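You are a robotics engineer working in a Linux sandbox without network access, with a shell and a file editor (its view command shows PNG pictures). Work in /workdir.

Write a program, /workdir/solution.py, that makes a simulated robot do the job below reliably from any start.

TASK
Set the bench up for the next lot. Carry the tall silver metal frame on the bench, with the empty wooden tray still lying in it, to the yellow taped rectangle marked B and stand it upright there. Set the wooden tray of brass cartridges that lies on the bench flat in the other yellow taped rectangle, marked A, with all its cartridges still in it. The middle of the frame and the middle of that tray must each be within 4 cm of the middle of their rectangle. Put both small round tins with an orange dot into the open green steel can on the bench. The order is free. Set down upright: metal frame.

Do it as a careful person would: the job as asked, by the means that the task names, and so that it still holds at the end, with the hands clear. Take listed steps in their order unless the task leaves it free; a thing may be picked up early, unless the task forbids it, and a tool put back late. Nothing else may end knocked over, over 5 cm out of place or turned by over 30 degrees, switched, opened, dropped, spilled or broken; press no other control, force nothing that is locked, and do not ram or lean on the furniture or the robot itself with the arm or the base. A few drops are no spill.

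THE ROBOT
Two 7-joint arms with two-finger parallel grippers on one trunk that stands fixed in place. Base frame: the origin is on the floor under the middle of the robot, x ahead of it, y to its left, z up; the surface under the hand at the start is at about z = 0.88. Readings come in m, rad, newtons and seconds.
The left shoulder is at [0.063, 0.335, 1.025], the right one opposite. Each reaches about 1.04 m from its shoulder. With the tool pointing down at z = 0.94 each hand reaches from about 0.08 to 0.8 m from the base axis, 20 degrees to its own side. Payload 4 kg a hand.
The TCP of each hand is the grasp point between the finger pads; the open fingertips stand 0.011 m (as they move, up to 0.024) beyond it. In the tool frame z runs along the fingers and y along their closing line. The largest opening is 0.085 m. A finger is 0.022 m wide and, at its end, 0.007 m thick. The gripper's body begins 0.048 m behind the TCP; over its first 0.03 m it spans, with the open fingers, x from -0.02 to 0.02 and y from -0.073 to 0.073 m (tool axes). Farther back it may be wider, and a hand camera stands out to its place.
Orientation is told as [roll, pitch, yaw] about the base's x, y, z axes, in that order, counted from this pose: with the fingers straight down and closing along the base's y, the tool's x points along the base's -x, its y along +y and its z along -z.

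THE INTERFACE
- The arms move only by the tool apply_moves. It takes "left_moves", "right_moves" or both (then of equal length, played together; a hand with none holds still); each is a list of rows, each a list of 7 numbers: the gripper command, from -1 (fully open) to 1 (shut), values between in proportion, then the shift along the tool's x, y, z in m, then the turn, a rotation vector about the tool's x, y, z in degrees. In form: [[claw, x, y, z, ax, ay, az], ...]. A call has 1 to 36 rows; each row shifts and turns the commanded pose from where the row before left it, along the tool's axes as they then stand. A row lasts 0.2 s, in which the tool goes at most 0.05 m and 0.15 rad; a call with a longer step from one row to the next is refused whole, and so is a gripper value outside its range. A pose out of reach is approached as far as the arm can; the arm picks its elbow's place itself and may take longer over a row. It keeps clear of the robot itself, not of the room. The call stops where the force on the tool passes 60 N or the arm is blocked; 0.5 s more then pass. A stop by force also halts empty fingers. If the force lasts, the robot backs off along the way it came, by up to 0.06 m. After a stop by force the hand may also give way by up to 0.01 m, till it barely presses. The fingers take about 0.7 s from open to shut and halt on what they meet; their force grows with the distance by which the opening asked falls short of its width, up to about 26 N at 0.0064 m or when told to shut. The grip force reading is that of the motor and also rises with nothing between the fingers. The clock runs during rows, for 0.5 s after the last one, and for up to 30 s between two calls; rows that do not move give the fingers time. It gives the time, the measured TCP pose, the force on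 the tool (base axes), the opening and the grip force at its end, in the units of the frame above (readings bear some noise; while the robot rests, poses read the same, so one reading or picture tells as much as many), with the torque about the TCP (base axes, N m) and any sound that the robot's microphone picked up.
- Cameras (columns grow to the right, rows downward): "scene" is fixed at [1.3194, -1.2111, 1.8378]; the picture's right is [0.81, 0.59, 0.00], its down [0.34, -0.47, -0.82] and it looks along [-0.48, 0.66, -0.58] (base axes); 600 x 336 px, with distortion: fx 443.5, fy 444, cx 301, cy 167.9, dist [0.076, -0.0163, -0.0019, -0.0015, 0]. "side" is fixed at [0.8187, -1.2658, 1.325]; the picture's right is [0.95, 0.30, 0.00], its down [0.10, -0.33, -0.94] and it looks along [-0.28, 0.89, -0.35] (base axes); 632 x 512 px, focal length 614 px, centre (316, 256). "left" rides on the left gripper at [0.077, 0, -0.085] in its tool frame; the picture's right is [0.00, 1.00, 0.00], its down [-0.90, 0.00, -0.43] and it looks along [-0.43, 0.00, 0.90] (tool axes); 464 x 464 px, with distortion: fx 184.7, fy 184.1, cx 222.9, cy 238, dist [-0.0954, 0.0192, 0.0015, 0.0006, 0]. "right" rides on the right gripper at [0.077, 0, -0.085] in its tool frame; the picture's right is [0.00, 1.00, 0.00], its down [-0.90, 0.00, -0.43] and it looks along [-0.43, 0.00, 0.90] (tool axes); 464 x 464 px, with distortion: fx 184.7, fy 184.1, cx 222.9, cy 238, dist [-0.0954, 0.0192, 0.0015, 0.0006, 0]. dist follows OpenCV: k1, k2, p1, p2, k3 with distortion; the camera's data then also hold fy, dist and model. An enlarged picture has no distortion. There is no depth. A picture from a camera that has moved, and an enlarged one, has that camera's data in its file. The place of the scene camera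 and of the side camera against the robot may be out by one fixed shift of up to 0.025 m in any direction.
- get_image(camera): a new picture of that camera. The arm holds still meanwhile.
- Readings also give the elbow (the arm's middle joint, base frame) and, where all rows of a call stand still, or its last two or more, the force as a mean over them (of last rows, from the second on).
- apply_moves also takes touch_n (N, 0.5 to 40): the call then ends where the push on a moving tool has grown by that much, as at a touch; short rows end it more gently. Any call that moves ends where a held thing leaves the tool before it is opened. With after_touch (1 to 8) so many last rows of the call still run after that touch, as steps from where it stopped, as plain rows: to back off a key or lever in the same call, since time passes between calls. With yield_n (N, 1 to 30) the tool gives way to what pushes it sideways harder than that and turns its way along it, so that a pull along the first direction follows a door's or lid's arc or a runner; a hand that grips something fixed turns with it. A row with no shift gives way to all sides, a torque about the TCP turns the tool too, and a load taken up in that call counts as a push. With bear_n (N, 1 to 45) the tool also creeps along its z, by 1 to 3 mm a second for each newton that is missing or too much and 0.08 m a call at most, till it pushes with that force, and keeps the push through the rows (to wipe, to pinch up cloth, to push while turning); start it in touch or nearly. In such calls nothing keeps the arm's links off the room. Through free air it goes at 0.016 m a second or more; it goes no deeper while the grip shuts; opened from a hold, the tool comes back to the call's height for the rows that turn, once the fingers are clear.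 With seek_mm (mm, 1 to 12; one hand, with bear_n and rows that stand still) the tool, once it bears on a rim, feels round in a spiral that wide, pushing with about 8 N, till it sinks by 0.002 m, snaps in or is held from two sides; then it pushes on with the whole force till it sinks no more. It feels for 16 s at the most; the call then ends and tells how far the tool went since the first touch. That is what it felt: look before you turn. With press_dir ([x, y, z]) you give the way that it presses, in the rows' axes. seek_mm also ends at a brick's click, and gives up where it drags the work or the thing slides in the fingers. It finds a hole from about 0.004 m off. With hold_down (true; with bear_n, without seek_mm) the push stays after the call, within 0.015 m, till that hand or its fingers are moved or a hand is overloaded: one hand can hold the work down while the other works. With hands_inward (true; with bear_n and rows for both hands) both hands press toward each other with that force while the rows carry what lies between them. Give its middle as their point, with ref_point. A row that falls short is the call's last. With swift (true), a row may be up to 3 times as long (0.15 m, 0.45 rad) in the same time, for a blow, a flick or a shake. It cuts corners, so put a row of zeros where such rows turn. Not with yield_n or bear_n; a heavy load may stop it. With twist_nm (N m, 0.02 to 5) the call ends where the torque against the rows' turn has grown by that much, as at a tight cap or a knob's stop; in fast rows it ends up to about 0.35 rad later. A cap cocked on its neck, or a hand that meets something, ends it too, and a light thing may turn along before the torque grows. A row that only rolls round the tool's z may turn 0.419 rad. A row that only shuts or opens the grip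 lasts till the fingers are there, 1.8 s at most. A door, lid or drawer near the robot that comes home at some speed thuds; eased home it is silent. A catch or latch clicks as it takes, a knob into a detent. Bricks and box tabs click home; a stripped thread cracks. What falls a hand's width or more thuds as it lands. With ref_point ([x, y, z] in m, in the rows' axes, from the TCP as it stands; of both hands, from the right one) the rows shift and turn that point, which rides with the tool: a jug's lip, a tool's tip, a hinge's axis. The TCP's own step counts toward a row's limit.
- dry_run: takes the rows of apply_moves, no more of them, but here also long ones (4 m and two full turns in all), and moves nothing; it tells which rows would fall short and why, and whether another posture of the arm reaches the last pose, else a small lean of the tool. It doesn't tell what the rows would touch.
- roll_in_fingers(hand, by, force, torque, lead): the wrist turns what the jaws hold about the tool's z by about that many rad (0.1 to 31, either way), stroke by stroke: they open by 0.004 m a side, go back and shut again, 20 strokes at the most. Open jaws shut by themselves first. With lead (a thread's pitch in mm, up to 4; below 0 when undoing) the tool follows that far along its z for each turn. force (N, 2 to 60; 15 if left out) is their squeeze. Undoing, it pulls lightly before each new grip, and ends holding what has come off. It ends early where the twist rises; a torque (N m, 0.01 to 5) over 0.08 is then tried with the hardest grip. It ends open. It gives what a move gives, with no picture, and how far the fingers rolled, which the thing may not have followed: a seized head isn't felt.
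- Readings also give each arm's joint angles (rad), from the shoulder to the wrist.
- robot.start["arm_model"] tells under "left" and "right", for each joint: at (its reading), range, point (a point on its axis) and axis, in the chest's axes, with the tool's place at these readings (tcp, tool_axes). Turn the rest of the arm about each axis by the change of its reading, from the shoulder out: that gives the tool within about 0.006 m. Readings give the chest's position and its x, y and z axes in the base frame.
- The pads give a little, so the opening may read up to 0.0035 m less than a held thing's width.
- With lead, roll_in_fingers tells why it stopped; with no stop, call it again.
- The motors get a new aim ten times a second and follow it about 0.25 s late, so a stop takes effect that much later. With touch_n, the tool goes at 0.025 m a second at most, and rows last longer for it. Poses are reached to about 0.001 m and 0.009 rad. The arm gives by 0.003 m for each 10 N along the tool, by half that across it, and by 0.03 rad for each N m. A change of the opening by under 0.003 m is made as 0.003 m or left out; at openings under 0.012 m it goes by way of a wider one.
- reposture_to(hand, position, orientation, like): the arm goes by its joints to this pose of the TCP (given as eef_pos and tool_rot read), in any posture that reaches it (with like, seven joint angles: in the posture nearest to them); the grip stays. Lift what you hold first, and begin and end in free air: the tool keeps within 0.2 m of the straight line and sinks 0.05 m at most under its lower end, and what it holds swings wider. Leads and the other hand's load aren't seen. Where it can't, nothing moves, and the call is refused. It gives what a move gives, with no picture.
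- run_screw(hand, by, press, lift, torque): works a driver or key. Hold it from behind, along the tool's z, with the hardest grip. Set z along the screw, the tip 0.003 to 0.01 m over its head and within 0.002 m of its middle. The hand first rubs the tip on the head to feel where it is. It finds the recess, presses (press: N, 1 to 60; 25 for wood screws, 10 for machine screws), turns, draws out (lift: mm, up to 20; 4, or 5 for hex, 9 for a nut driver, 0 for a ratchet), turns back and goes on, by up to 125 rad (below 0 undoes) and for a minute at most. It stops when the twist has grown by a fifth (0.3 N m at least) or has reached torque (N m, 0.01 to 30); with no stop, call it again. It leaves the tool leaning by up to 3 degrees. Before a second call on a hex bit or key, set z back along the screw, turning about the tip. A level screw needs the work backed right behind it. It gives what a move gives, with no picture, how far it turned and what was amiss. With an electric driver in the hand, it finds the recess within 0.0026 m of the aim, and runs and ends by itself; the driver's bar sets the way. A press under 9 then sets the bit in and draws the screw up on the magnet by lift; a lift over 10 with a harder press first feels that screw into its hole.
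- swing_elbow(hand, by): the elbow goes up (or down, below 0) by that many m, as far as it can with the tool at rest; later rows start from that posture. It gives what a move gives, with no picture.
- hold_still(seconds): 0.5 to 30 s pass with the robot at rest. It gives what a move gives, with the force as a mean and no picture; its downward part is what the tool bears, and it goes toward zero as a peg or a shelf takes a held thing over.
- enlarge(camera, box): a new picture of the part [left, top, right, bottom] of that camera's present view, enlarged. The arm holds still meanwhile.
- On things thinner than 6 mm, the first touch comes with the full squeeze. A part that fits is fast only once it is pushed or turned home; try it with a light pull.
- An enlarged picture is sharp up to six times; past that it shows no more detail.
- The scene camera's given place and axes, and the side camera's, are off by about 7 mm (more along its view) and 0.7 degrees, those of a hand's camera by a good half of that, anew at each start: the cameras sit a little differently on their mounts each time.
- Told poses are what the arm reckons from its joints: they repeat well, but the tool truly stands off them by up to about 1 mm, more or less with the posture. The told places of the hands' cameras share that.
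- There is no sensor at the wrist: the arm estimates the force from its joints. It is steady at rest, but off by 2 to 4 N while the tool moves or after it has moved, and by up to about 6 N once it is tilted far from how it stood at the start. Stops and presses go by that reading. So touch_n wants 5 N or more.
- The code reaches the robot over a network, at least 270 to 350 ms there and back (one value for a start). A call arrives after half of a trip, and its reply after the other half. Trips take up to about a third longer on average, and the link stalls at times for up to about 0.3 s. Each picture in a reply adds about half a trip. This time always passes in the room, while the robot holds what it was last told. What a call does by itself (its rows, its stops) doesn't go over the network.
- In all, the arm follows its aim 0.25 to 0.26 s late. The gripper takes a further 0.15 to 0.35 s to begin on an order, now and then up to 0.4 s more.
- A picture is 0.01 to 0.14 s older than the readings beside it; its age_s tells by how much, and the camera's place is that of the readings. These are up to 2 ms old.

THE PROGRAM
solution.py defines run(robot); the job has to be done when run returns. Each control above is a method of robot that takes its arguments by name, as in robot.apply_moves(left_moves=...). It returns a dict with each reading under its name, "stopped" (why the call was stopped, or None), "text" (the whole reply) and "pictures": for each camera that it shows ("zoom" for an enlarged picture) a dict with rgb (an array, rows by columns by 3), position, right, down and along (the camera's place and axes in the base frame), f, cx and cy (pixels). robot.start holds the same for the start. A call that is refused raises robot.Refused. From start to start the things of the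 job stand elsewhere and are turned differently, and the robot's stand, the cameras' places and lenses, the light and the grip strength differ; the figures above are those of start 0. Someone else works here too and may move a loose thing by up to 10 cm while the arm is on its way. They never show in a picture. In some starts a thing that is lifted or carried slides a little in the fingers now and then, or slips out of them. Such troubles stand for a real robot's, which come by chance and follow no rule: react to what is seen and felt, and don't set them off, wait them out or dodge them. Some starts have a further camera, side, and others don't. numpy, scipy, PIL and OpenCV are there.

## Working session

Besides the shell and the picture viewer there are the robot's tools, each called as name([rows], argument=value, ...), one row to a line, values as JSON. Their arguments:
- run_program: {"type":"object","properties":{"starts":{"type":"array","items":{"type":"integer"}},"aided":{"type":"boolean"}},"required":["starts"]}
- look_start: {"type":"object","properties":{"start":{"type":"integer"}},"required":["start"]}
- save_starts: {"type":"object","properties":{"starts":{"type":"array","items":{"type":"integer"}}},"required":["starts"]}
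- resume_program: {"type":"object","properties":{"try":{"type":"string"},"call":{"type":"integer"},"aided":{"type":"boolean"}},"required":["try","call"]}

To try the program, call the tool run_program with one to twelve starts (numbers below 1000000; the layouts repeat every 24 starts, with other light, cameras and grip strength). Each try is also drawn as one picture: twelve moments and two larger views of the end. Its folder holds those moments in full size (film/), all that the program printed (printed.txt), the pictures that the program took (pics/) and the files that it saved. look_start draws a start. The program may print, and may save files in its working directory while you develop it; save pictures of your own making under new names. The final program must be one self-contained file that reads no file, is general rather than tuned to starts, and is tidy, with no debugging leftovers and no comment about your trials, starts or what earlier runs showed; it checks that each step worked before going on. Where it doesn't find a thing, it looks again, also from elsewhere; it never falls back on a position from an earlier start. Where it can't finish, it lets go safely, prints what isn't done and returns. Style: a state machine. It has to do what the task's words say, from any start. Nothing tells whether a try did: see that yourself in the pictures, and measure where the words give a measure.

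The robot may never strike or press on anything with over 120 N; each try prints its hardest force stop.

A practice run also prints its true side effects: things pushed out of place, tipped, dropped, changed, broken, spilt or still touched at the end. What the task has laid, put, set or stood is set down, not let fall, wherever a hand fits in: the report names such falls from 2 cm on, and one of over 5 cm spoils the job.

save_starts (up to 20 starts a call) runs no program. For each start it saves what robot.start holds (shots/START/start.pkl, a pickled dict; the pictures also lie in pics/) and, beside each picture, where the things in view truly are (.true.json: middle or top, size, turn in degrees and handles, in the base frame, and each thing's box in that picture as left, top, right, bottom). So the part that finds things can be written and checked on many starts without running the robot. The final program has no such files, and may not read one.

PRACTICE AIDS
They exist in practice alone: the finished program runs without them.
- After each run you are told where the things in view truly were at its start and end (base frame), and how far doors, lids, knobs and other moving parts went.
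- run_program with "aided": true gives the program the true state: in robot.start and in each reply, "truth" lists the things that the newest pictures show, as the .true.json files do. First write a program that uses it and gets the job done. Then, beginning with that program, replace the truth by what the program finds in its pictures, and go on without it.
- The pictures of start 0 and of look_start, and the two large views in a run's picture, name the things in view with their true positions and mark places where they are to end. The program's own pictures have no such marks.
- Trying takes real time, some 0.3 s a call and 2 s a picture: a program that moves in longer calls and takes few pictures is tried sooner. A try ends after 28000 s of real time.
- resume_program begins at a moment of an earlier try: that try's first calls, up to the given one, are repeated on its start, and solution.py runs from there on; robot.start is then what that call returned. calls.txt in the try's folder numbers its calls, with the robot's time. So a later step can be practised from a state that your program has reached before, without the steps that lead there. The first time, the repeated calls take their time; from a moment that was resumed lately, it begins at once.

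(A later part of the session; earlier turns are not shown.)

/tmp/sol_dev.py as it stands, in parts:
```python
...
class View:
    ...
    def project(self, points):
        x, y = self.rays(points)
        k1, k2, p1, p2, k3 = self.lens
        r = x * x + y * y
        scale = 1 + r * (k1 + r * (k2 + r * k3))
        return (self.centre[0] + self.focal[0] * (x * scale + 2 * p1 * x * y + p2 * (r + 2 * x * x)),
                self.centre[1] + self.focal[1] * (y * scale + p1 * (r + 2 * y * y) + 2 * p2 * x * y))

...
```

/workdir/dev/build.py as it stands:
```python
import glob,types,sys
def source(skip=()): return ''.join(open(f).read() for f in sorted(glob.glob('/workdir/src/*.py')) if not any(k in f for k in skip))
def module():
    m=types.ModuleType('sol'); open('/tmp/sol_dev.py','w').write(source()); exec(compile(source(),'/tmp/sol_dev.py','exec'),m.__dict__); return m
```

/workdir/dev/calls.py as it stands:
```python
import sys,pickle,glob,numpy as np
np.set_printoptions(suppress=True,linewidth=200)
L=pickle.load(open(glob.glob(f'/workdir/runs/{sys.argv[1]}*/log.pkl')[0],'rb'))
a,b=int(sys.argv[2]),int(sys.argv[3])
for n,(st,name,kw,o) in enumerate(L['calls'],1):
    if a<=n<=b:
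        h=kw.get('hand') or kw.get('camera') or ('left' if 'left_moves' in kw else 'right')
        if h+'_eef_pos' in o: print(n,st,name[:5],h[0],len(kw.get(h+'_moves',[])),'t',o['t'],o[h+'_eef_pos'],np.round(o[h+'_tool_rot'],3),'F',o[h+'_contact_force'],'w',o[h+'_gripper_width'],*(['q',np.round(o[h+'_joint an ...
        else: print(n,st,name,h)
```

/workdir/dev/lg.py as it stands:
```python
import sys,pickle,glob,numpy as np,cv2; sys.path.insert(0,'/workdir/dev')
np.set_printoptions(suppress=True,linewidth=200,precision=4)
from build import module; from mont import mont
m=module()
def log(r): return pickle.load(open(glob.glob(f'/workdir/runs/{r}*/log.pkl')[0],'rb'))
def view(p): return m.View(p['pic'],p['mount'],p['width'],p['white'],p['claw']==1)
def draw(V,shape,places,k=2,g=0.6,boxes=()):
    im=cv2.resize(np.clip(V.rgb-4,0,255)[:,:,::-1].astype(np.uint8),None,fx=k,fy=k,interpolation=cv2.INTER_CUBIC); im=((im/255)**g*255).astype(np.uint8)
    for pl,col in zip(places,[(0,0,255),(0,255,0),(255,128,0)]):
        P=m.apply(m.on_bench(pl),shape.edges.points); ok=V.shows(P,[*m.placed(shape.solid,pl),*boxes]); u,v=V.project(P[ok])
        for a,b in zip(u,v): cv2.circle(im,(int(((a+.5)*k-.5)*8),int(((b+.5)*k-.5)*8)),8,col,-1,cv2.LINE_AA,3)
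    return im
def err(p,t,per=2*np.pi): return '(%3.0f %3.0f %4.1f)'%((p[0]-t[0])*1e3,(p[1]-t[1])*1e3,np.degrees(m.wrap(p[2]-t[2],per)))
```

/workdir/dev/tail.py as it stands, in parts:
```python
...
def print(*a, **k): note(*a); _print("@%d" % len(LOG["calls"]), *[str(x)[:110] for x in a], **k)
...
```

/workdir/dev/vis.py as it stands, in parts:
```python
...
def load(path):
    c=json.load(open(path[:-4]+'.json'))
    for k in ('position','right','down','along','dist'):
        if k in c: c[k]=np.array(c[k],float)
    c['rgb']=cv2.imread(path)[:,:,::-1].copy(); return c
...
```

View /workdir/v/t.png

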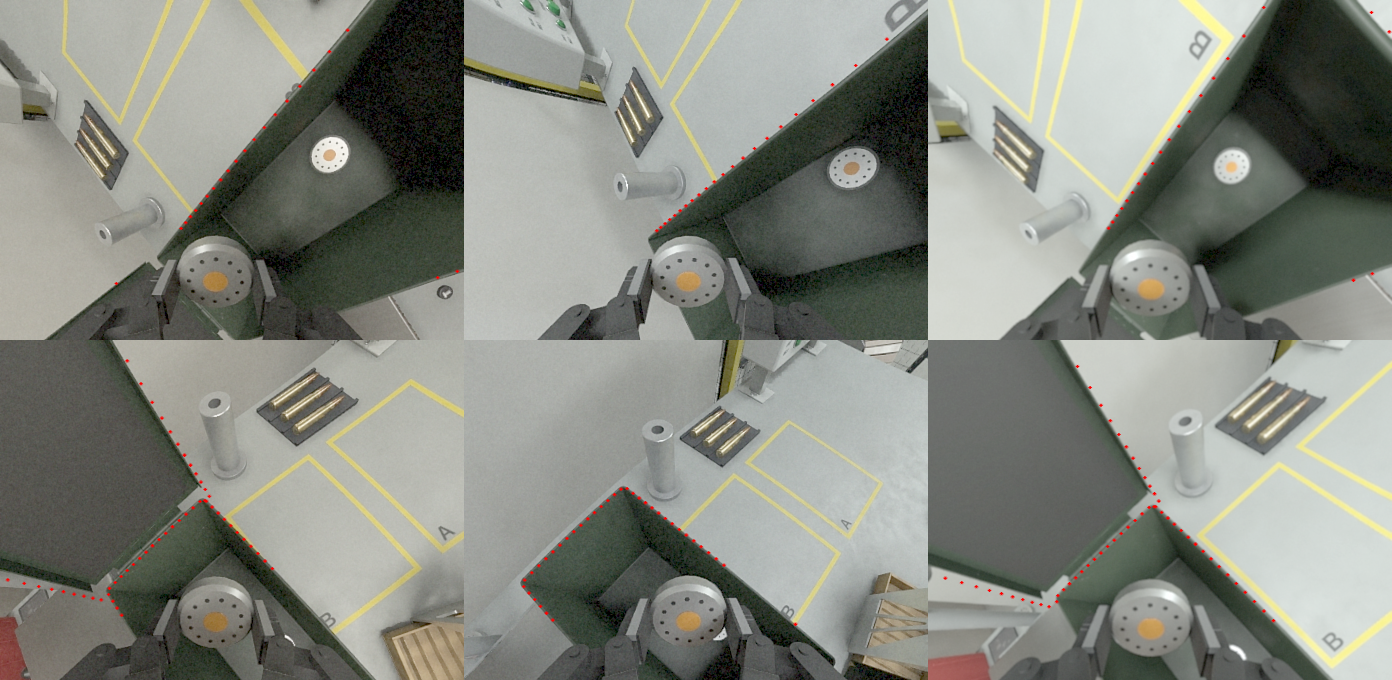

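```bash
cd /workdir && python3 dev/calls.py 021_start34 103 114; grep -v -- '->' runs/021_start34/events.txt | sed -n '14,30p' | cut -c1-140;  python3 dev/calls.py 021_start40 134 146; grep -v -- '->' runs/021_start40/events.txt | grep -A9 "plan frame" | cut -c1-140 | head -14; python3 dev/calls.py 021_start36 100 114
```

```text
103 grasp get_image right
104 grasp apply r 3 t 271.7 [0.493, -0.1859, 1.186] [-0.003  0.422  1.88 ] F [-0.8, 0.6, 0.1] w 0.0852 
105 grasp get_image right
106 grasp apply r 1 t 274.4 [0.4936, -0.1858, 1.1878] [0.002 0.418 1.882] F [1.0, 1.1, 3.6] w 0.0652 
107 carry_frame apply r 5 t 276.2 [0.4938, -0.1869, 1.2053] [0.005 0.417 1.885] F [-0.9, -0.5, -20.3] w 0.064 
108 carry_frame apply r 4 t 278.7 [0.4948, -0.1469, 1.2103] [0.    0.424 2.025] F [0.0, -3.9, -9.5] w 0.064 
109 carry_frame apply r 4 t 281.2 [0.4957, -0.1077, 1.2142] [0.    0.427 2.166] F [-0.7, -6.6, -0.7] w 0.064 
110 put_down apply r 7 t 283.5 [0.4973, -0.11, 1.1952] [-0.011  0.429  2.163] F [0.6, -8.1, 11.9] w 0.064 
111 let_go apply r 1 t 285.8 [0.4984, -0.112, 1.1952] [-0.01   0.422  2.161] F [-0.6, 0.8, -0.8] w 0.0848 
112 let_go apply r 8 t 288.2 [0.4792, -0.0806, 1.2507] [-0.279  0.42   2.17 ] F [-0.6, 0.0, -0.8] w 0.0848 
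113 survey repos l 0 t 290.6 [0.3197, 0.4007, 1.4337] [-0.002  0.658 -2.646] F [1.2, 0.3, 1.0] w 0.0852 
114 survey repos l 0 t 292.8 [0.3228, 0.2675, 1.4335] [0.002 0.66  3.14 ] F [0.5, 0.0, -0.9] w 0.0852 
@70   look tin(0 -0) q0.63 shift 0
@72   entry room [3. 4.] drop 0.025
@78   fit can(0 -0 -0.2) q0.54 views 1
@78   entry room [3. 4.] drop 0.024
@95 survey x1 frame(0 0 -0.3) tray(3 -1 -0.4) can(0 -1 -0.2) in 2
@97 plan frame 0.064 right 7.1 [ 0.494 -0.187  1.879] [0.5   0.02  2.618]
@101   look frame(-0 0 -0.3) q0.50 shift 1
@103   look frame(-0 0 -0.3) q0.43 shift 0
@105   look frame(-0 0 -0.6) q0.39 shift 0
@109 Setback in carry_frame: the hand does not bear the frame's weight
@120 survey x1 frame(0 0 -0.2) tray(3 -1 -0.4) can(0 -1 -0.2) in 2
@122 plan frame 0.064 right 7.1 [ 0.516 -0.137  2.161] [0.5   0.02  2.618]
@125   look frame(-0 -0 -0.6) q0.50 shift 0
@127   look frame(-0 -1 0.1) q0.43 shift 1
@129   look frame(1 -1 -1.4) q0.38 shift 1
@137 stop put_down stopped in row 7 (right hand): the force on the tool changed by as much as was asked; the commanded pose now lies on the 
@147 survey x1 frame(1 1 -0.3) tray(2 -1 -0.4) can(0 -1 -0.2) in 2
134 grasp apply l 3 t 320.9 [0.4583, -0.1403, 1.2217] [-0.152  0.417  1.473] F [1.9, 2.7, -0.5] w 0.0852 
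135 grasp get_image left
136 grasp apply l 3 t 324.5 [0.4565, -0.1555, 1.1873] [-0.002  0.417  1.484] F [3.4, 2.3, -1.1] w 0.0852 
137 grasp get_image left
138 grasp apply l 1 t 327.4 [0.456, -0.1552, 1.1876] [-0.004  0.417  1.482] F [-0.8, 0.7, 0.2] w 0.0652 
139 carry_frame apply l 5 t 329.4 [0.4591, -0.1577, 1.197] [0.012 0.406 1.491] F [0.8, 0.7, -25.2] w 0.064 
140 carry_frame apply l 4 t 331.5 [0.4822, -0.1379, 1.2027] [0.005 0.409 1.639] F [0.6, -1.2, -18.3] w 0.064 
141 carry_frame apply l 4 t 334.1 [0.5034, -0.1165, 1.2188] [-0.002  0.424  1.798] F [-1.5, 1.5, 3.6] w 0.064 
142 put_down apply l 7 t 336.5 [0.5032, -0.1158, 1.2] [-0.009  0.438  1.796] F [-0.6, 1.0, 11.5] w 0.064 
143 let_go apply l 1 t 338.7 [0.5033, -0.1157, 1.2005] [-0.007  0.434  1.798] F [1.4, 1.9, -0.3] w 0.0852 
144 let_go apply l 7 t 341.0 [0.4976, -0.0891, 1.2519] [-0.279  0.424  1.799] F [2.2, 2.1, -0.4] w 0.0852 
145 survey repos l 0 t 342.9 [0.4806, 0.0409, 1.3421] [-0.124  0.565  2.225] F [1.6, 1.8, -0.7] w 0.0852 
146 survey repos l 0 t 345.6 [0.3227, 0.2684, 1.4336] [0.005 0.658 3.142] F [2.0, 1.1, 1.9] w 0.0852 
@130 plan frame 0.064 left 6.5 [ 0.455 -0.152  1.487] [ 0.58  -0.065  2.269]
@133   look frame(2 -0 0.5) q0.48 shift 6
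@135   look frame(2 0 1.0) q0.36 shift 0
@137   look frame(5 -0 -0.8) q0.30 shift 3
@141 Setback in carry_frame: the hand does not bear the frame's weight
@152 survey x1 frame(-0 6 1.0) tray(5 6 0.5) can(0 3 0.8) in 2
@154 plan frame 0.064 left 6.9 [ 0.506 -0.125  1.815] [ 0.506 -0.125  2.269]
@157   look frame(3 0 -0.3) q0.42 shift 6
@159   look frame(2 1 -0.8) q0.36 shift 1
@161   look frame(5 1 -1.3) q0.28 shift 3
@178 survey x1 frame(1 8 -0.3) tray(5 6 0.5) can(0 3 0.8) in 2
@180 plan frame 0.057 right 5.8 [ 0.509 -0.119  2.263] [0.8   0.071 2.051]
@186   look frame(1 3 0.2) q0.46 shift 5
@188   look frame(0 2 -0.1) q0.50 shift 1
100 grasp apply r 3 t 245.3 [0.4892, -0.1431, 1.1823] [-1.567  0.     2.461] F [2.6, -2.2, 1.9] w 0.0853 
101 grasp get_image right
102 grasp apply r 4 t 250.0 [0.5274, -0.0965, 1.1818] [-1.567  0.     2.452] F [3.4, -4.0, 1.5] w 0.0853 
103 grasp get_image right
104 grasp apply r 1 t 253.0 [0.5273, -0.0966, 1.182] [-1.569  0.     2.452] F [2.1, -3.7, 3.0] w 0.0562 
105 carry_frame apply r 5 t 254.9 [0.5278, -0.0971, 1.2031] [-1.562 -0.005  2.449] F [4.0, -3.4, -21.2] w 0.0562 
106 carry_frame apply r 12 t 260.8 [0.6226, -0.0611, 1.2061] [-1.562  0.     2.407] F [2.4, -4.0, -22.4] w 0.0562 
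107 carry_frame apply r 12 t 266.5 [0.7181, -0.0249, 1.2062] [-1.561 -0.004  2.351] F [1.9, -3.2, -21.6] w 0.0562 
108 carry_frame apply r 8 t 270.4 [0.7825, 0.0094, 1.2039] [-1.559 -0.002  2.293] F [2.7, -3.0, -22.0] w 0.0562 
109 carry_frame apply r 4 t 273.2 [0.8189, 0.0405, 1.1854] [-1.543 -0.021  2.23 ] F [1.8, -2.3, -17.0] w 0.0562 
110 carry_frame apply r 4 t 275.9 [0.8431, 0.0697, 1.1836] [-1.545 -0.007  2.175] F [2.4, -0.8, -13.2] w 0.0562 stopped in row 4 (right hand): the force on the tool changed
111 put_down apply r 3 t 277.4 [0.8361, 0.0657, 1.182] [-1.564 -0.002  2.18 ] F [3.4, 1.5, -6.1] w 0.0562 
112 let_go apply r 1 t 280.7 [0.8381, 0.064, 1.1745] [-1.566  0.     2.182] F [2.5, -2.2, 1.1] w 0.0853 
113 let_go apply r 8 t 283.1 [0.7464, 0.0016, 1.1765] [-1.566  0.     2.18 ] F [1.9, -1.7, 1.1] w 0.0853 
114 survey repos l 0 t 285.5 [0.3205, 0.4013, 1.4331] [-0.003  0.656 -2.646] F [-1.8, -0.3, 2.3] w 0.0853 
```

```bash
cd /workdir && python3 dev/calls.py 021_start36 104 112 q | cut -c1-200; python3 - <<'E'
import sys; sys.path.insert(0,'/workdir/dev')
from lg import *
L=log('021_start36')
for n in (108,109,110): print(L['calls'][n-1][3]['text'][:700],'\n')
# sag over all runs
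for d in sorted(glob.glob('/workdir/runs/02[01]*')):
    L=pickle.load(open(d+'/log.pkl','rb')); s=''; prev=None
    for st,name,kw,o in L['calls']:
        if name=='apply_moves':
            h='left' if 'left_moves' in kw else 'right'
            if st=='grasp': z0=o[h+'_eef_pos'][2]; f0=o[h+'_contact_force'][2]; w=o[h+'_gripper_width']; prev=st
            if st=='carry_frame':
                if prev=='grasp': s+='\n    %s %s:'%(h[0],'turn ' if w>0.06 else 'carry')
                prev=st; s+=' %2.0f/%2.0f'%((o[h+'_eef_pos'][2]-z0)*1e3,f0-o[h+'_contact_force'][2])
    print(d[-7:],s)
E
```

```text
104 grasp apply r 1 t 253.0 [0.5273, -0.0966, 1.182] [-1.569  0.     2.452] F [2.1, -3.7, 3.0] w 0.0562 q [-0.96  1.07 -1.78  2.28 -0.15 -0.48 -0.4 ] 
105 carry_frame apply r 5 t 254.9 [0.5278, -0.0971, 1.2031] [-1.562 -0.005  2.449] F [4.0, -3.4, -21.2] w 0.0562 q [-1.    1.   -1.82  2.24 -0.2  -0.42 -0.43] 
106 carry_frame apply r 12 t 260.8 [0.6226, -0.0611, 1.2061] [-1.562  0.     2.407] F [2.4, -4.0, -22.4] w 0.0562 q [-0.76  1.01 -1.65  1.99 -0.18 -0.4  -0.39] 
107 carry_frame apply r 12 t 266.5 [0.7181, -0.0249, 1.2062] [-1.561 -0.004  2.351] F [1.9, -3.2, -21.6] w 0.0562 q [-0.54  1.03 -1.5   1.71 -0.18 -0.35 -0.37] 
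108 carry_frame apply r 8 t 270.4 [0.7825, 0.0094, 1.2039] [-1.559 -0.002  2.293] F [2.7, -3.0, -22.0] w 0.0562 q [-0.36  1.04 -1.37  1.48 -0.22 -0.34 -0.36] 
109 carry_frame apply r 4 t 273.2 [0.8189, 0.0405, 1.1854] [-1.543 -0.021  2.23 ] F [1.8, -2.3, -17.0] w 0.0562 q [-0.22  1.06 -1.28  1.36 -0.27 -0.38 -0.35] 
110 carry_frame apply r 4 t 275.9 [0.8431, 0.0697, 1.1836] [-1.545 -0.007  2.175] F [2.4, -0.8, -13.2] w 0.0562 q [-0.09  1.06 -1.18  1.23 -0.32 -0.41 -0.33] stopped in row 4 (right hand): the force o
111 put_down apply r 3 t 277.4 [0.8361, 0.0657, 1.182] [-1.564 -0.002  2.18 ] F [3.4, 1.5, -6.1] w 0.0562 q [-0.11  1.08 -1.22  1.28 -0.26 -0.45 -0.35] 
112 let_go apply r 1 t 280.7 [0.8381, 0.064, 1.1745] [-1.566  0.     2.182] F [2.5, -2.2, 1.1] w 0.0853 q [-0.12  1.1  -1.23  1.28 -0.23 -0.45 -0.36] 
t: 270.4
left_eef_pos: [0.2549, 0.5174, 1.433]
left_tool_rot: [-0.003, 0.656, -2.147]
left_contact_force: [-0.9, -0.3, 3.4]
left_moment: [-0.07, 0.06, -0.04]
left_gripper_width: 0.0853
left_finger_force: 0.1
left_joint angles: [-1.059, -0.262, -0.265, 0.911, 0.066, 1.84, -0.175]
left_elbow: [0.0009, 0.2369, 1.4309]
right_eef_pos: [0.7825, 0.0094, 1.2039]
right_tool_rot: [-1.559, -0.002, 2.293]
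right_contact_force: [2.7, -3.0, -22.0]
right_moment: [0.05, 0.02, -0.12]
right_gripper_width: 0.0562
right_finger_force: 41.9
right_joint angles: [-0.36, 1.044, -1.374, 1.485, -0.215, -0.335, -0.356]
right_elbow: [0.394, -0.466, 1.2421]
right joints allow a turn about the tool's z of: [4.712, -6.283]
 

t: 273.2
left_eef_pos: [0.2547, 0.5175, 1.433]
left_tool_rot: [-0.003, 0.656, -2.147]
left_contact_force: [-1.4, 0.0, 2.9]
left_moment: [-0.09, 0.01, -0.09]
left_gripper_width: 0.0853
left_finger_force: 0.0
left_joint angles: [-1.059, -0.26, -0.265, 0.911, 0.066, 1.84, -0.175]
left_elbow: [0.0009, 0.2369, 1.4309]
right_eef_pos: [0.8189, 0.0405, 1.1854]
right_tool_rot: [-1.543, -0.021, 2.23]
right_contact_force: [1.8, -2.3, -17.0]
right_moment: [-0.12, -0.2, -0.16]
right_gripper_width: 0.0562
right_finger_force: 41.4
right_joint angles: [-0.215, 1.065, -1.278, 1.356, -0.269, -0.379, -0.346]
right_elbow: [0.415, -0.4171, 1.2339]
right joints allow a turn about the tool's z of: [4.538, -6.283]
 

t: 275.9
left_eef_pos: [0.2544, 0.5175, 1.4331]
left_tool_rot: [-0.003, 0.656, -2.147]
left_contact_force: [-1.7, -1.2, 3.2]
left_moment: [-0.01, 0.01, -0.08]
left_gripper_width: 0.0853
left_finger_force: 0.0
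left_joint angles: [-1.059, -0.26, -0.265, 0.911, 0.066, 1.84, -0.175]
left_elbow: [0.0009, 0.2369, 1.4309]
right_eef_pos: [0.8431, 0.0697, 1.1836]
right_tool_rot: [-1.545, -0.007, 2.175]
right_contact_force: [2.4, -0.8, -13.2]
right_moment: [0.68, -1.32, 0.02]
right_gripper_width: 0.0562
right_finger_force: 41.6
right_joint angles: [-0.086, 1.063, -1.182, 1.234, -0.323, -0.412, -0.333]
right_elbow: [0.423, -0.3701, 1.235]
right joints allow a turn about the tool's z of: [4.538, -6.283] 

start24 
    r turn : 23/27 23/27 23/24 22/26 23/26 23/24
    l carry: 24/26 25/24 24/24 23/23 24/23 23/24
start25 
    l carry: 24/25 24/25 24/26 24/24 24/24 22/25
start26 
    r turn : 15/23 16/21 17/18 18/17 19/17 19/16
    l carry: 24/24 23/22 24/23 23/24 24/24 23/23
start27 
    r turn : 15/25 22/27 23/27 23/28 22/26 23/26
    l carry: 24/19 24/20 23/21 25/20 23/19 22/18
start28 
    l turn : 19/26 20/24 19/22 24/25 22/26 23/24
    r carry: 25/25 24/26 25/25 24/25 22/26  3/22
start29 
    r turn : 20/28 23/27 23/26 24/27 23/26 24/26
    l carry: 24/22 24/22 24/22 24/23 24/25 24/23
start30 
    r carry: 24/25 24/27 23/26 22/27 20/26  3/21
start31 
    l turn : 20/29 21/27 20/28 20/26 23/28 24/30
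    r carry: 24/24 24/23 24/24 24/23 24/23 22/24
start32 
    l carry: 25/23 24/22 24/24 23/22 23/22 22/22
start33 
    r turn : 23/26 24/25 23/26 23/26 23/26 24/25
    l carry: 24/28 24/29 24/29 23/28 24/27 24/27
start34 
    r turn : 18/24 22/13 26/ 4
    r turn : 15/27 22/24 23/26 23/26 23/26 23/27
    r carry: 24/23 24/22 24/23 24/23 22/23  4/20
start35 
    r carry: 24/24 24/25 25/25 22/24 20/24  3/20
start36 
    r carry: 21/24 24/25 24/25 22/25  3/20  2/16
start37 
    r turn : 22/25 23/26 24/25 22/26 22/25 23/25
    l carry: 23/29 23/28 23/28 24/28 23/28 21/30
start38 
    r carry: 24/23 24/23 23/22 24/23 21/24  3/16
start39 
    r carry: 24/25 24/26 24/26 24/27 24/27 22/26
start40 
    l turn :  9/25 15/18 31/-3
    l turn :  6/28 11/27 11/26 12/26 12/23 13/22
    r carry: 24/26 24/26 24/25 24/25 22/27  4/23
start41 
    r turn : 21/28 24/27 24/26 23/28 23/27 23/27
    l carry: 24/23 24/23 24/22 24/20 24/23 23/23
```

```bash
cd /workdir && grep -v -- '->' runs/021_start35/events.txt | cut -c1-140 | head -32; grep -- '->' runs/021_start35/events.txt | tr '\n' ' ' | cut -c1-700
```

```text
@17 survey x1 frame(-1 -2 1.1) tray(3 -3 0.5) can(2 -1 -0.1) tin(-6 -4) tin(-4 -2) in 0
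@19 plan tin 0.051 left 1.0 [0.528 0.411 0.   ] [0.528 0.411 0.   ]
@25   fit can(1 0 -0.2) q0.65 views 2
@29   look tin(-1 -0) q0.81 shift 6
@31   look tin(-1 -0) q0.80 shift 1
@33   look tin(-1 -0) q0.00 shift 0
@33 Setback in grasp: the tin is not where it was seen before
@43 survey x1 frame(-1 -2 1.4) tray(3 -2 0.5) can(1 0 -0.2) tin(-4 -2) tin(-7 -5) in 0
@45 plan tin 0.051 left 1.1 [0.549 0.482 0.   ] [0.549 0.482 0.   ]
@48   look tin(-2 -1) q0.80 shift 6
@50   look tin(-1 -0) q0.81 shift 1
@52   look tin(-1 0) q0.61 shift 1
@54   entry room [ 9. 57.] drop 0.011
@57   fit can(11 -0 0.7) q0.68 views 1
@57   entry room [ 9. 58.] drop 0.011
@72 survey x1 frame(-1 -2 1.2) tray(3 -3 0.5) can(0 -0 0.3) tin(-4 -2) in 1
@74 plan tin 0.051 left 5.8 [0.477 0.176 0.   ] [0.477 0.176 0.   ]
@78   look tin(-2 1) q0.80 shift 5
@80   look tin(-1 1) q0.72 shift 1
@82   look tin(0 1) q0.64 shift 1
@84   entry room [ 9. 60.] drop 0.009
@89   fit can(11 0 0.5) q0.64 views 1
@89   entry room [ 9. 60.] drop 0.009
@148 survey x4 frame(-1 -1 1.2) tray(3 -2 0.5) can(0 -0 0.3) in 1
@160 survey x1 frame(-1 -2 1.1) tray(3 -3 0.5) can(0 -0 0.3) in 2
@162 plan frame 0.057 right 5.9 [0.532 0.036 2.672] [0.8   0.106 2.129]
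@167   look frame(0 0 0.2) q0.51 shift 3
@169   look frame(0 0 0.3) q0.51 shift 0
@171   look frame(-0 2 -0.0) q0.39 shift 1
@191 survey x1 frame(-3 1 1.4) tray(3 -2 0.5) can(1 -0 0.4) in 2
@193 plan tray 0.004 right 1.9 [ 0.707 -0.397  1.527] [ 0.8   -0.15   1.571]
@197   look tray(-2 -0 0.7) q0.74 shift 5
@0 -> calibrate @10 -> survey @17 -> choose @19 -> measure_can @25 -> approach @28 -> grasp @33 -> recover @33 -> let_go @34 -> survey @43 -> choose @45 -> measure_can @45 -> approach @47 -> grasp @53 -> bring_tin @56 -> lower_tin @63 -> survey @72 -> choose @74 -> measure_can @74 -> approach @77 -> grasp @83 -> bring_tin @88 -> lower_tin @95 -> survey @148 -> search_can @153 -> survey @160 -> choose @162 -> approach @166 -> grasp @172 -> carry_frame @178 -> put_down @179 -> let_go @181 -> survey @191 -> choose @193 -> approach @196 -> grasp @202 -> slide_tray @204 -> put_down @204 -> let_go @206 -> survey @216 -> choose @216 -> finish 
```

run_program(starts=[42,43,45,46,47,68], aided=true)

```text
start 42: the program ran to its end; ended at 894 s after 505 calls; force stops 0; side effects: none; picture: runs/022_start42/film.png
truly, at the start (base frame, m): metal frame middle [0.627, 0.074, 1.045], turned -175.0 degrees; taped spot B top [0.85, 0.07, 0.88], turned -90.0 degrees; part-filled wooden tray middle [0.716, -0.564, 0.893], turned -5.0 degrees; taped spot A top [0.85, -0.2, 0.88], turned -90.0 degrees; orange-dot desiccant tin middle [0.466, 0.059, 0.887], turned 166.0 degrees; orange-dot desiccant tin middle [0.603, 0.456, 0.887], turned 94.0 degrees
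truly, at the end (base frame, m): metal frame middle [0.857, 0.073, 1.045], turned -133.0 degrees; taped spot B top [0.85, 0.07, 0.88], turned -90.0 degrees; part-filled wooden tray middle [0.848, -0.201, 0.893], turned 90.0 degrees; taped spot A top [0.85, -0.2, 0.88], turned -90.0 degrees; orange-dot desiccant tin middle [0.799, 0.328, 0.891], turned 70.0 degrees; orange-dot desiccant tin middle [0.588, 0.444, 0.887], turned 9.0 degrees
truly, parts that move: bench scale tare button slides from 0 (shut) to 2 (open) mm: -0 at the start, -0 to -0 on the way, -0 at the end; left bench drawer slides from 0 (shut) to 360 (open) mm: 0 at the start, 0 to 0 on the way, 0 at the end; can lid turns from 0 (shut) to 103 (open) degrees: 103 at the start, 103 to 103 on the way, 103 at the end; can latch turns from 0 (shut) to 70 (open) degrees: -0 at the start, -0 to -0 on the way, -0 at the end; right bench drawer slides from 0 (shut) to 360 (open) mm: 0 at the start, 0 to 0 on the way, 0 at the end; blue belt direction switch turns from -45 (shut) to 45 (open) degrees: -45 at the start, -45 to -45 on the way, -45 at the end; tray belt jog button slides from 0 (shut) to 4 (open) mm: -0 at the start, -0 to -0 on the way, -0 at the end; grey belt start button slides from 0 (shut) to 4 (open) mm: -0 at the start, -0 to -0 on the way, -0 at the end
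@33 Setback in bring_tin: stopped (left hand): the held thing left the tool; the commanded pose is now the measure
@157 Setback in grasp: the tin is not where it was seen before
@505 Not done: not both tins are seen in the can
real 731 cpu 124

start 43: the program ran to its end; ended at 901 s after 454 calls; force stops 0; side effects: none; picture: runs/022_start43/film.png
truly, at the start (base frame, m): metal frame middle [0.49, -0.019, 1.045], turned -134.0 degrees; taped spot B top [0.8, 0.07, 0.88], turned -90.0 degrees; part-filled wooden tray middle [0.594, -0.608, 0.893], turned -100.0 degrees; taped spot A top [0.8, -0.2, 0.88], turned -90.0 degrees; orange-dot desiccant tin middle [0.476, 0.182, 0.887], turned 29.0 degrees; orange-dot desiccant tin middle [0.524, 0.283, 0.887], turned 178.0 degrees; can lid middle [0.66, 0.304, 1.209], turned to 103.0 degrees (shut 0.0, open 103.0); can latch middle [0.668, 0.303, 1.372], turned to -0.0 degrees (shut 0.0, open 70.0); empty wooden tray middle [0.49, -0.019, 0.897], turned -134.0 degrees
truly, at the end (base frame, m): metal frame middle [0.798, 0.062, 1.045], turned -115.0 degrees; taped spot B top [0.8, 0.07, 0.88], turned -90.0 degrees; part-filled wooden tray middle [0.806, -0.195, 0.893], turned -91.0 degrees; taped spot A top [0.8, -0.2, 0.88], turned -90.0 degrees; orange-dot desiccant tin middle [0.958, -0.013, 0.887], turned -60.0 degrees; orange-dot desiccant tin middle [0.796, 0.335, 0.891], turned 154.0 degrees; can latch middle [0.668, 0.303, 1.372], turned to -0.0 degrees (shut 0.0, open 70.0); can lid middle [0.66, 0.304, 1.209], turned to 103.0 degrees (shut 0.0, open 103.0)
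truly, parts that move: can lid turns from 0 (shut) to 103 (open) degrees: 103 at the start, 103 to 103 on the way, 103 at the end; can latch turns from 0 (shut) to 70 (open) degrees: -0 at the start, -0 to -0 on the way, -0 at the end; bench scale tare button slides from 0 (shut) to 2 (open) mm: -0 at the start, -0 to -0 on the way, -0 at the end; left bench drawer slides from 0 (shut) to 360 (open) mm: 0 at the start, 0 to 0 on the way, 0 at the end; reset button slides from 0 (shut) to 4 (open) mm: -0 at the start, -0 to -0 on the way, -0 at the end; tray belt start button slides from 0 (shut) to 4 (open) mm: -0 at the start, -0 to -0 on the way, -0 at the end; blue belt start button slides from 0 (shut) to 4 (open) mm: -0 at the start, -0 to -0 on the way, -0 at the end; tray belt stop button slides from 0 (shut) to 4 (open) mm: -0 at the start, -0 to -0 on the way, -0 at the end
@77 Setback in grasp: the tin is not where it was seen before
@110 bring_tin heard: thud
@110 Setback in bring_tin: stopped (left hand): the held thing left the tool; the commanded pose is now the measure
@450 Not done: not both tins are seen in the can
real 801 cpu 144

start 45: the program ran to its end; ended at 480 s after 198 calls; force stops 0; side effects: none; picture: runs/022_start45/film.png
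truly, at the start (base frame, m): metal frame middle [0.44, -0.225, 1.045], turned 116.0 degrees; taped spot B top [0.8, 0.07, 0.88], turned -90.0 degrees; part-filled wooden tray middle [0.762, -0.412, 0.893], turned -92.0 degrees; taped spot A top [0.8, -0.2, 0.88], turned -90.0 degrees; orange-dot desiccant tin middle [0.518, 0.105, 0.887], turned 155.0 degrees; lot 2208 steel can top [0.782, 0.278, 0.883], turned 84.0 degrees; orange-dot desiccant tin middle [0.574, 0.188, 0.887], turned 3.0 degrees; empty wooden tray middle [0.44, -0.225, 0.897], turned 116.0 degrees
truly, at the end (base frame, m): metal frame middle [0.798, 0.056, 1.045], turned 111.0 degrees; taped spot B top [0.8, 0.07, 0.88], turned -90.0 degrees; part-filled wooden tray middle [0.797, -0.196, 0.893], turned -90.0 degrees; taped spot A top [0.8, -0.2, 0.88], turned -90.0 degrees; orange-dot desiccant tin middle [0.737, 0.3, 0.891], turned -119.0 degrees; lot 2208 steel can top [0.782, 0.278, 0.883], turned 84.0 degrees; orange-dot desiccant tin middle [0.792, 0.258, 0.891], turned -46.0 degrees
truly, parts that move: can latch turns from 0 (shut) to 70 (open) degrees: -0 at the start, -0 to -0 on the way, -0 at the end; can lid turns from 0 (shut) to 103 (open) degrees: 103 at the start, 103 to 103 on the way, 103 at the end; bench scale tare button slides from 0 (shut) to 2 (open) mm: -0 at the start, -0 to -0 on the way, -0 at the end; left bench drawer slides from 0 (shut) to 360 (open) mm: 0 at the start, 0 to 0 on the way, 0 at the end; right bench drawer slides from 0 (shut) to 360 (open) mm: 0 at the start, 0 to 0 on the way, 0 at the end
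@36 Setback in bring_tin: stopped in row 6 (left hand): the held thing left the tool; the commanded pose is now th
@198 The bench is set up.
real 443 cpu 85

start 46: the program ran to its end; ended at 420 s after 164 calls; force stops 0; side effects: none; picture: runs/022_start46/film.png
truly, at the start (base frame, m): metal frame middle [0.458, 0.061, 1.045], turned 68.0 degrees; taped spot B top [0.8, 0.07, 0.88], turned -90.0 degrees; part-filled wooden tray middle [0.537, -0.315, 0.893], turned -29.0 degrees; taped spot A top [0.8, -0.2, 0.88], turned -90.0 degrees; orange-dot desiccant tin middle [0.562, 0.238, 0.887], turned 90.0 degrees; orange-dot desiccant tin middle [0.501, 0.546, 0.887], turned 148.0 degrees; empty wooden tray middle [0.458, 0.061, 0.897], turned 68.0 degrees; brass cartridge middle [0.578, -0.239, 0.893], turned 64.0 degrees; brass cartridge middle [0.558, -0.277, 0.893], turned 64.0 degrees
truly, at the end (base frame, m): metal frame middle [0.799, 0.075, 1.045], turned 64.0 degrees; taped spot B top [0.8, 0.07, 0.88], turned -90.0 degrees; part-filled wooden tray middle [0.799, -0.199, 0.893], turned -90.0 degrees; taped spot A top [0.8, -0.2, 0.88], turned -90.0 degrees; orange-dot desiccant tin middle [0.813, 0.326, 0.891], turned 99.0 degrees; lot 2208 steel can top [0.8, 0.31, 0.883], turned 90.0 degrees; orange-dot desiccant tin middle [0.753, 0.287, 0.891], turned 77.0 degrees
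truly, parts that move: bench scale tare button slides from 0 (shut) to 2 (open) mm: -0 at the start, -0 to -0 on the way, -0 at the end; left bench drawer slides from 0 (shut) to 360 (open) mm: 0 at the start, 0 to 0 on the way, 0 at the end; can lid turns from 0 (shut) to 103 (open) degrees: 103 at the start, 103 to 103 on the way, 103 at the end; can latch turns from 0 (shut) to 70 (open) degrees: -0 at the start, -0 to -0 on the way, -0 at the end
@164 The bench is set up.
real 380 cpu 74

start 47: the program ran to its end; ended at 570 s after 229 calls; force stops 0; side effects: none; picture: runs/022_start47/film.png
truly, at the start (base frame, m): metal frame middle [0.519, -0.111, 1.045], turned 174.0 degrees; taped spot B top [0.75, 0.07, 0.88], turned -90.0 degrees; part-filled wooden tray middle [0.569, -0.568, 0.893], turned 91.0 degrees; taped spot A top [0.75, -0.2, 0.88], turned -90.0 degrees; orange-dot desiccant tin middle [0.482, 0.166, 0.887], turned 61.0 degrees; lot 2208 steel can top [0.849, 0.278, 0.883], turned 89.0 degrees; orange-dot desiccant tin middle [0.367, 0.378, 0.887], turned -21.0 degrees; empty wooden tray middle [0.519, -0.111, 0.897], turned 174.0 degrees
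truly, at the end (base frame, m): metal frame middle [0.749, 0.073, 1.045], turned -122.0 degrees; taped spot B top [0.75, 0.07, 0.88], turned -90.0 degrees; part-filled wooden tray middle [0.752, -0.202, 0.893], turned 90.0 degrees; taped spot A top [0.75, -0.2, 0.88], turned -90.0 degrees; orange-dot desiccant tin middle [0.791, 0.26, 0.891], turned 63.0 degrees; lot 2208 steel can top [0.849, 0.278, 0.883], turned 89.0 degrees; orange-dot desiccant tin middle [0.853, 0.257, 0.891], turned -87.0 degrees
truly, parts that move: bench scale tare button slides from 0 (shut) to 2 (open) mm: -0 at the start, -0 to -0 on the way, -0 at the end; can lid turns from 0 (shut) to 103 (open) degrees: 103 at the start, 103 to 103 on the way, 103 at the end; left bench drawer slides from 0 (shut) to 360 (open) mm: 0 at the start, 0 to 0 on the way, 0 at the end; can latch turns from 0 (shut) to 70 (open) degrees: -0 at the start, -0 to -0 on the way, -0 at the end; reset button slides from 0 (shut) to 4 (open) mm: -0 at the start, -0 to -0 on the way, -0 at the end
@35 Setback in bring_tin: stopped in row 6 (left hand): the held thing left the tool; the commanded pose is now th
@84 Setback in grasp: the tin is not where it was seen before
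@164 Setback in grasp: the frame is not where it was seen before
@229 The bench is set up.
real 510 cpu 108

start 68: the program ran to its end; ended at 433 s after 175 calls; force stops 0; side effects: orange-dot desiccant tin was let fall 3 cm into its place; picture: runs/022_start68/film.png
truly, at the start (base frame, m): metal frame middle [0.641, 0.088, 1.045], turned 9.0 degrees; taped spot B top [0.85, 0.07, 0.88], turned -90.0 degrees; part-filled wooden tray middle [0.706, -0.588, 0.893], turned -166.0 degrees; taped spot A top [0.85, -0.2, 0.88], turned -90.0 degrees; orange-dot desiccant tin middle [0.445, 0.003, 0.887], turned -118.0 degrees; lot 2208 steel can top [0.962, 0.273, 0.883], turned 97.0 degrees; orange-dot desiccant tin middle [0.512, 0.37, 0.887], turned -127.0 degrees
truly, at the end (base frame, m): metal frame middle [0.838, 0.053, 1.045], turned -71.0 degrees; taped spot B top [0.85, 0.07, 0.88], turned -90.0 degrees; part-filled wooden tray middle [0.844, -0.201, 0.893], turned -90.0 degrees; taped spot A top [0.85, -0.2, 0.88], turned -90.0 degrees; orange-dot desiccant tin middle [0.983, 0.271, 0.905], turned -125.0 degrees; lot 2208 steel can top [0.962, 0.273, 0.883], turned 97.0 degrees; orange-dot desiccant tin middle [0.998, 0.267, 0.891], turned 168.0 degrees
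truly, parts that move: bench scale tare button slides from 0 (shut) to 2 (open) mm: -0 at the start, -0 to -0 on the way, -0 at the end; left bench drawer slides from 0 (shut) to 360 (open) mm: 0 at the start, 0 to 0 on the way, 0 at the end; can latch turns from 0 (shut) to 70 (open) degrees: -0 at the start, -0 to -0 on the way, -0 at the end; can lid turns from 0 (shut) to 103 (open) degrees: 103 at the start, 103 to 103 on the way, 103 at the end; right bench drawer slides from 0 (shut) to 360 (open) mm: 0 at the start, 0 to 0 on the way, 0 at the end; reset button slides from 0 (shut) to 4 (open) mm: -0 at the start, -0 to -0 on the way, -0 at the end
@173 The bench is set up.
real 379 cpu 66
```

```bash
cd /workdir && for s in 42 43; do grep -v -- '->' runs/022_start$s/events.txt | cut -c1-120 | grep -v "look\|room\|fit can" | head -12; done; python3 dev/calls.py 022_start42 29 34 | cut -c1-150; python3 dev/calls.py 022_start43 103 111 | cut -c1-150; cat > dev/v5.py <<'E'
from lg import *
ims=[]
for r,n0,P in (('022_start42',34,(0.588,0.444)),('022_start43',111,(0.958,-0.013))):
    L=log(r); row=[]
    for p in [p for p in L['pics'] if p['n']>n0 and not p['zoom'] and p['state']=='survey'][:8]:
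        V=view(p); u,v=V.project(np.array([*P,0.894])); im=np.clip(V.rgb-4,0,255)[:,:,::-1].astype(np.uint8)
        c=cv2.getRectSubPix(im,(56,56),(float(u),float(v))); row.append(cv2.resize(((c/255)**0.6*255).astype(np.uint8),None,fx=3,fy=3,interpolation=cv2.INTER_CUBIC))
    ims.append(np.hstack(row))
cv2.imwrite('/workdir/v/t.png',np.vstack(ims))
E
python3 dev/v5.py
```

```text
@17 survey x1 frame(-1 1 -0.1) tray(-1 -2 0.2) can(2 -0 -0.6) tin(-6 3) tin(-4 1) in 0
@19 plan tin 0.051 left 1.1 [0.599 0.457 0.   ] [0.599 0.457 0.   ]
@33 stop bring_tin stopped (left hand): the held thing left the tool; the commanded pose is now the measured one
@33 Setback in bring_tin: stopped (left hand): the held thing left the tool; the commanded pose is now the measured one
@85 survey x4 frame(0 1 -0.0) tray(-1 -2 0.2) can(1 0 -0.3) tin(-5 4) in 0
@146 survey x4 frame(0 1 -0.1) tray(-1 -1 0.2) can(1 0 -0.3) tin(-5 4) in 0
@148 plan tin 0.051 left 1.5 [0.461 0.063 0.   ] [0.461 0.063 0.   ]
@157 Setback in grasp: the tin is not where it was seen before
@209 survey x4 frame(0 1 -0.3) tray(-1 -2 0.2) can(1 0 -0.3) tin(-5 3) in 0
@211 plan tin 0.051 left 2.5 [0.473 0.121 0.   ] [0.473 0.121 0.   ]
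@291 survey x4 frame(0 1 -0.1) tray(-1 -2 0.2) can(1 0 -0.3) in 1
@355 survey x4 frame(1 1 -0.3) tray(-1 -2 0.2) can(1 0 -0.3) in 1
@17 survey x1 frame(2 2 -0.9) tray(0 0 -0.5) can(5 2 -0.4) tin(0 2) tin(0 1) in 0
@19 plan tin 0.051 left 1.0 [0.524 0.284 0.   ] [0.524 0.284 0.   ]
@40   refused reposture_to it found no way there; nothing moved
@44   refused reposture_to it found no way there; nothing moved
@67 survey x1 frame(2 1 -0.8) tray(0 0 -0.3) can(1 1 -0.4) tin(0 2) in 1
@69 plan tin 0.051 left 1.1 [0.476 0.184 0.   ] [0.476 0.184 0.   ]
@77 Setback in grasp: the tin is not where it was seen before
@87 survey x1 frame(3 2 -0.6) tray(-1 0 -0.3) can(1 1 -0.4) tin(1 2) in 1
@89 plan tin 0.051 left 2.4 [0.543 0.139 0.   ] [0.543 0.139 0.   ]
@102   refused reposture_to it found no way there; nothing moved
@105   refused reposture_to it found no way there; nothing moved
@110 stop bring_tin stopped (left hand): the held thing left the tool; the commanded pose is now the measured one
29 grasp apply l 4 t 63.0 [0.6018, 0.4545, 0.9018] [ 0.004  0.003 -2.622] F [-0.4, 1.3, 1.9] w 0.0724 
30 grasp get_image left
31 grasp apply l 1 t 65.5 [0.602, 0.4547, 0.9017] [-0.001 -0.002 -2.621] F [-1.7, 1.3, 0.6] w 0.052 
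32 bring_tin apply l 8 t 67.9 [0.6015, 0.4546, 1.0125] [-0.001 -0.002 -2.621] F [-1.7, 3.7, 0.1] w 0.052 
33 bring_tin repos l 0 t 73.1 [0.6254, 0.4033, 1.0462] [ 0.073  0.077 -2.835] F [-2.1, 2.0, 1.7] w 0.0024 stopped (left hand): the held thing left the
34 let_go apply l 1 t 74.9 [0.6247, 0.4065, 1.0436] [ 0.07   0.075 -2.831] F [0.1, 0.7, 0.3] w 0.0612 
103 bring_tin repos l 0 t 251.2 [0.8975, 0.0644, 1.2982] [-1.44   0.059  1.441] F [-3.0, -2.5, -1.8] w 0.05 
104 bring_tin repos l 0 t 253.0 [0.9101, 0.0432, 1.309] [-1.504 -0.314  1.323] F [-2.5, -0.7, -3.7] w 0.05 
105 bring_tin repos l 0 t 254.7 [0.9153, 0.0151, 1.3099] [-1.53  -0.716  1.22 ] F [-2.3, 0.0, -0.2] w 0.05 
106 bring_tin repos l 0 t 256.9 [0.9127, -0.0165, 1.2988] [-1.466 -1.115  1.042] F [-4.4, -0.6, -2.6] w 0.05 
107 bring_tin repos l 0 t 258.8 [0.9051, -0.0449, 1.2724] [-0.415 -1.443 -0.115] F [-3.1, 0.4, -1.2] w 0.05 
108 bring_tin repos l 0 t 260.6 [0.894, -0.0664, 1.2349] [ 0.968 -1.161 -1.611] F [-2.3, 1.4, -0.7] w 0.05 
109 bring_tin repos l 0 t 263.9 [0.8942, 0.0138, 1.1861] [ 0.998 -0.162 -1.925] F [-3.9, -2.3, -0.1] w 0.05 
110 bring_tin repos l 0 t 265.8 [0.8918, 0.0308, 1.1768] [ 0.925 -0.037 -1.958] F [-3.3, 0.1, 0.0] w 0.0328 stopped (left hand): the held thing left t
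111 let_go apply l 1 t 267.7 [0.8918, 0.0309, 1.177] [ 0.925 -0.037 -1.958] F [-3.6, -0.1, 0.0] w 0.0612 
```

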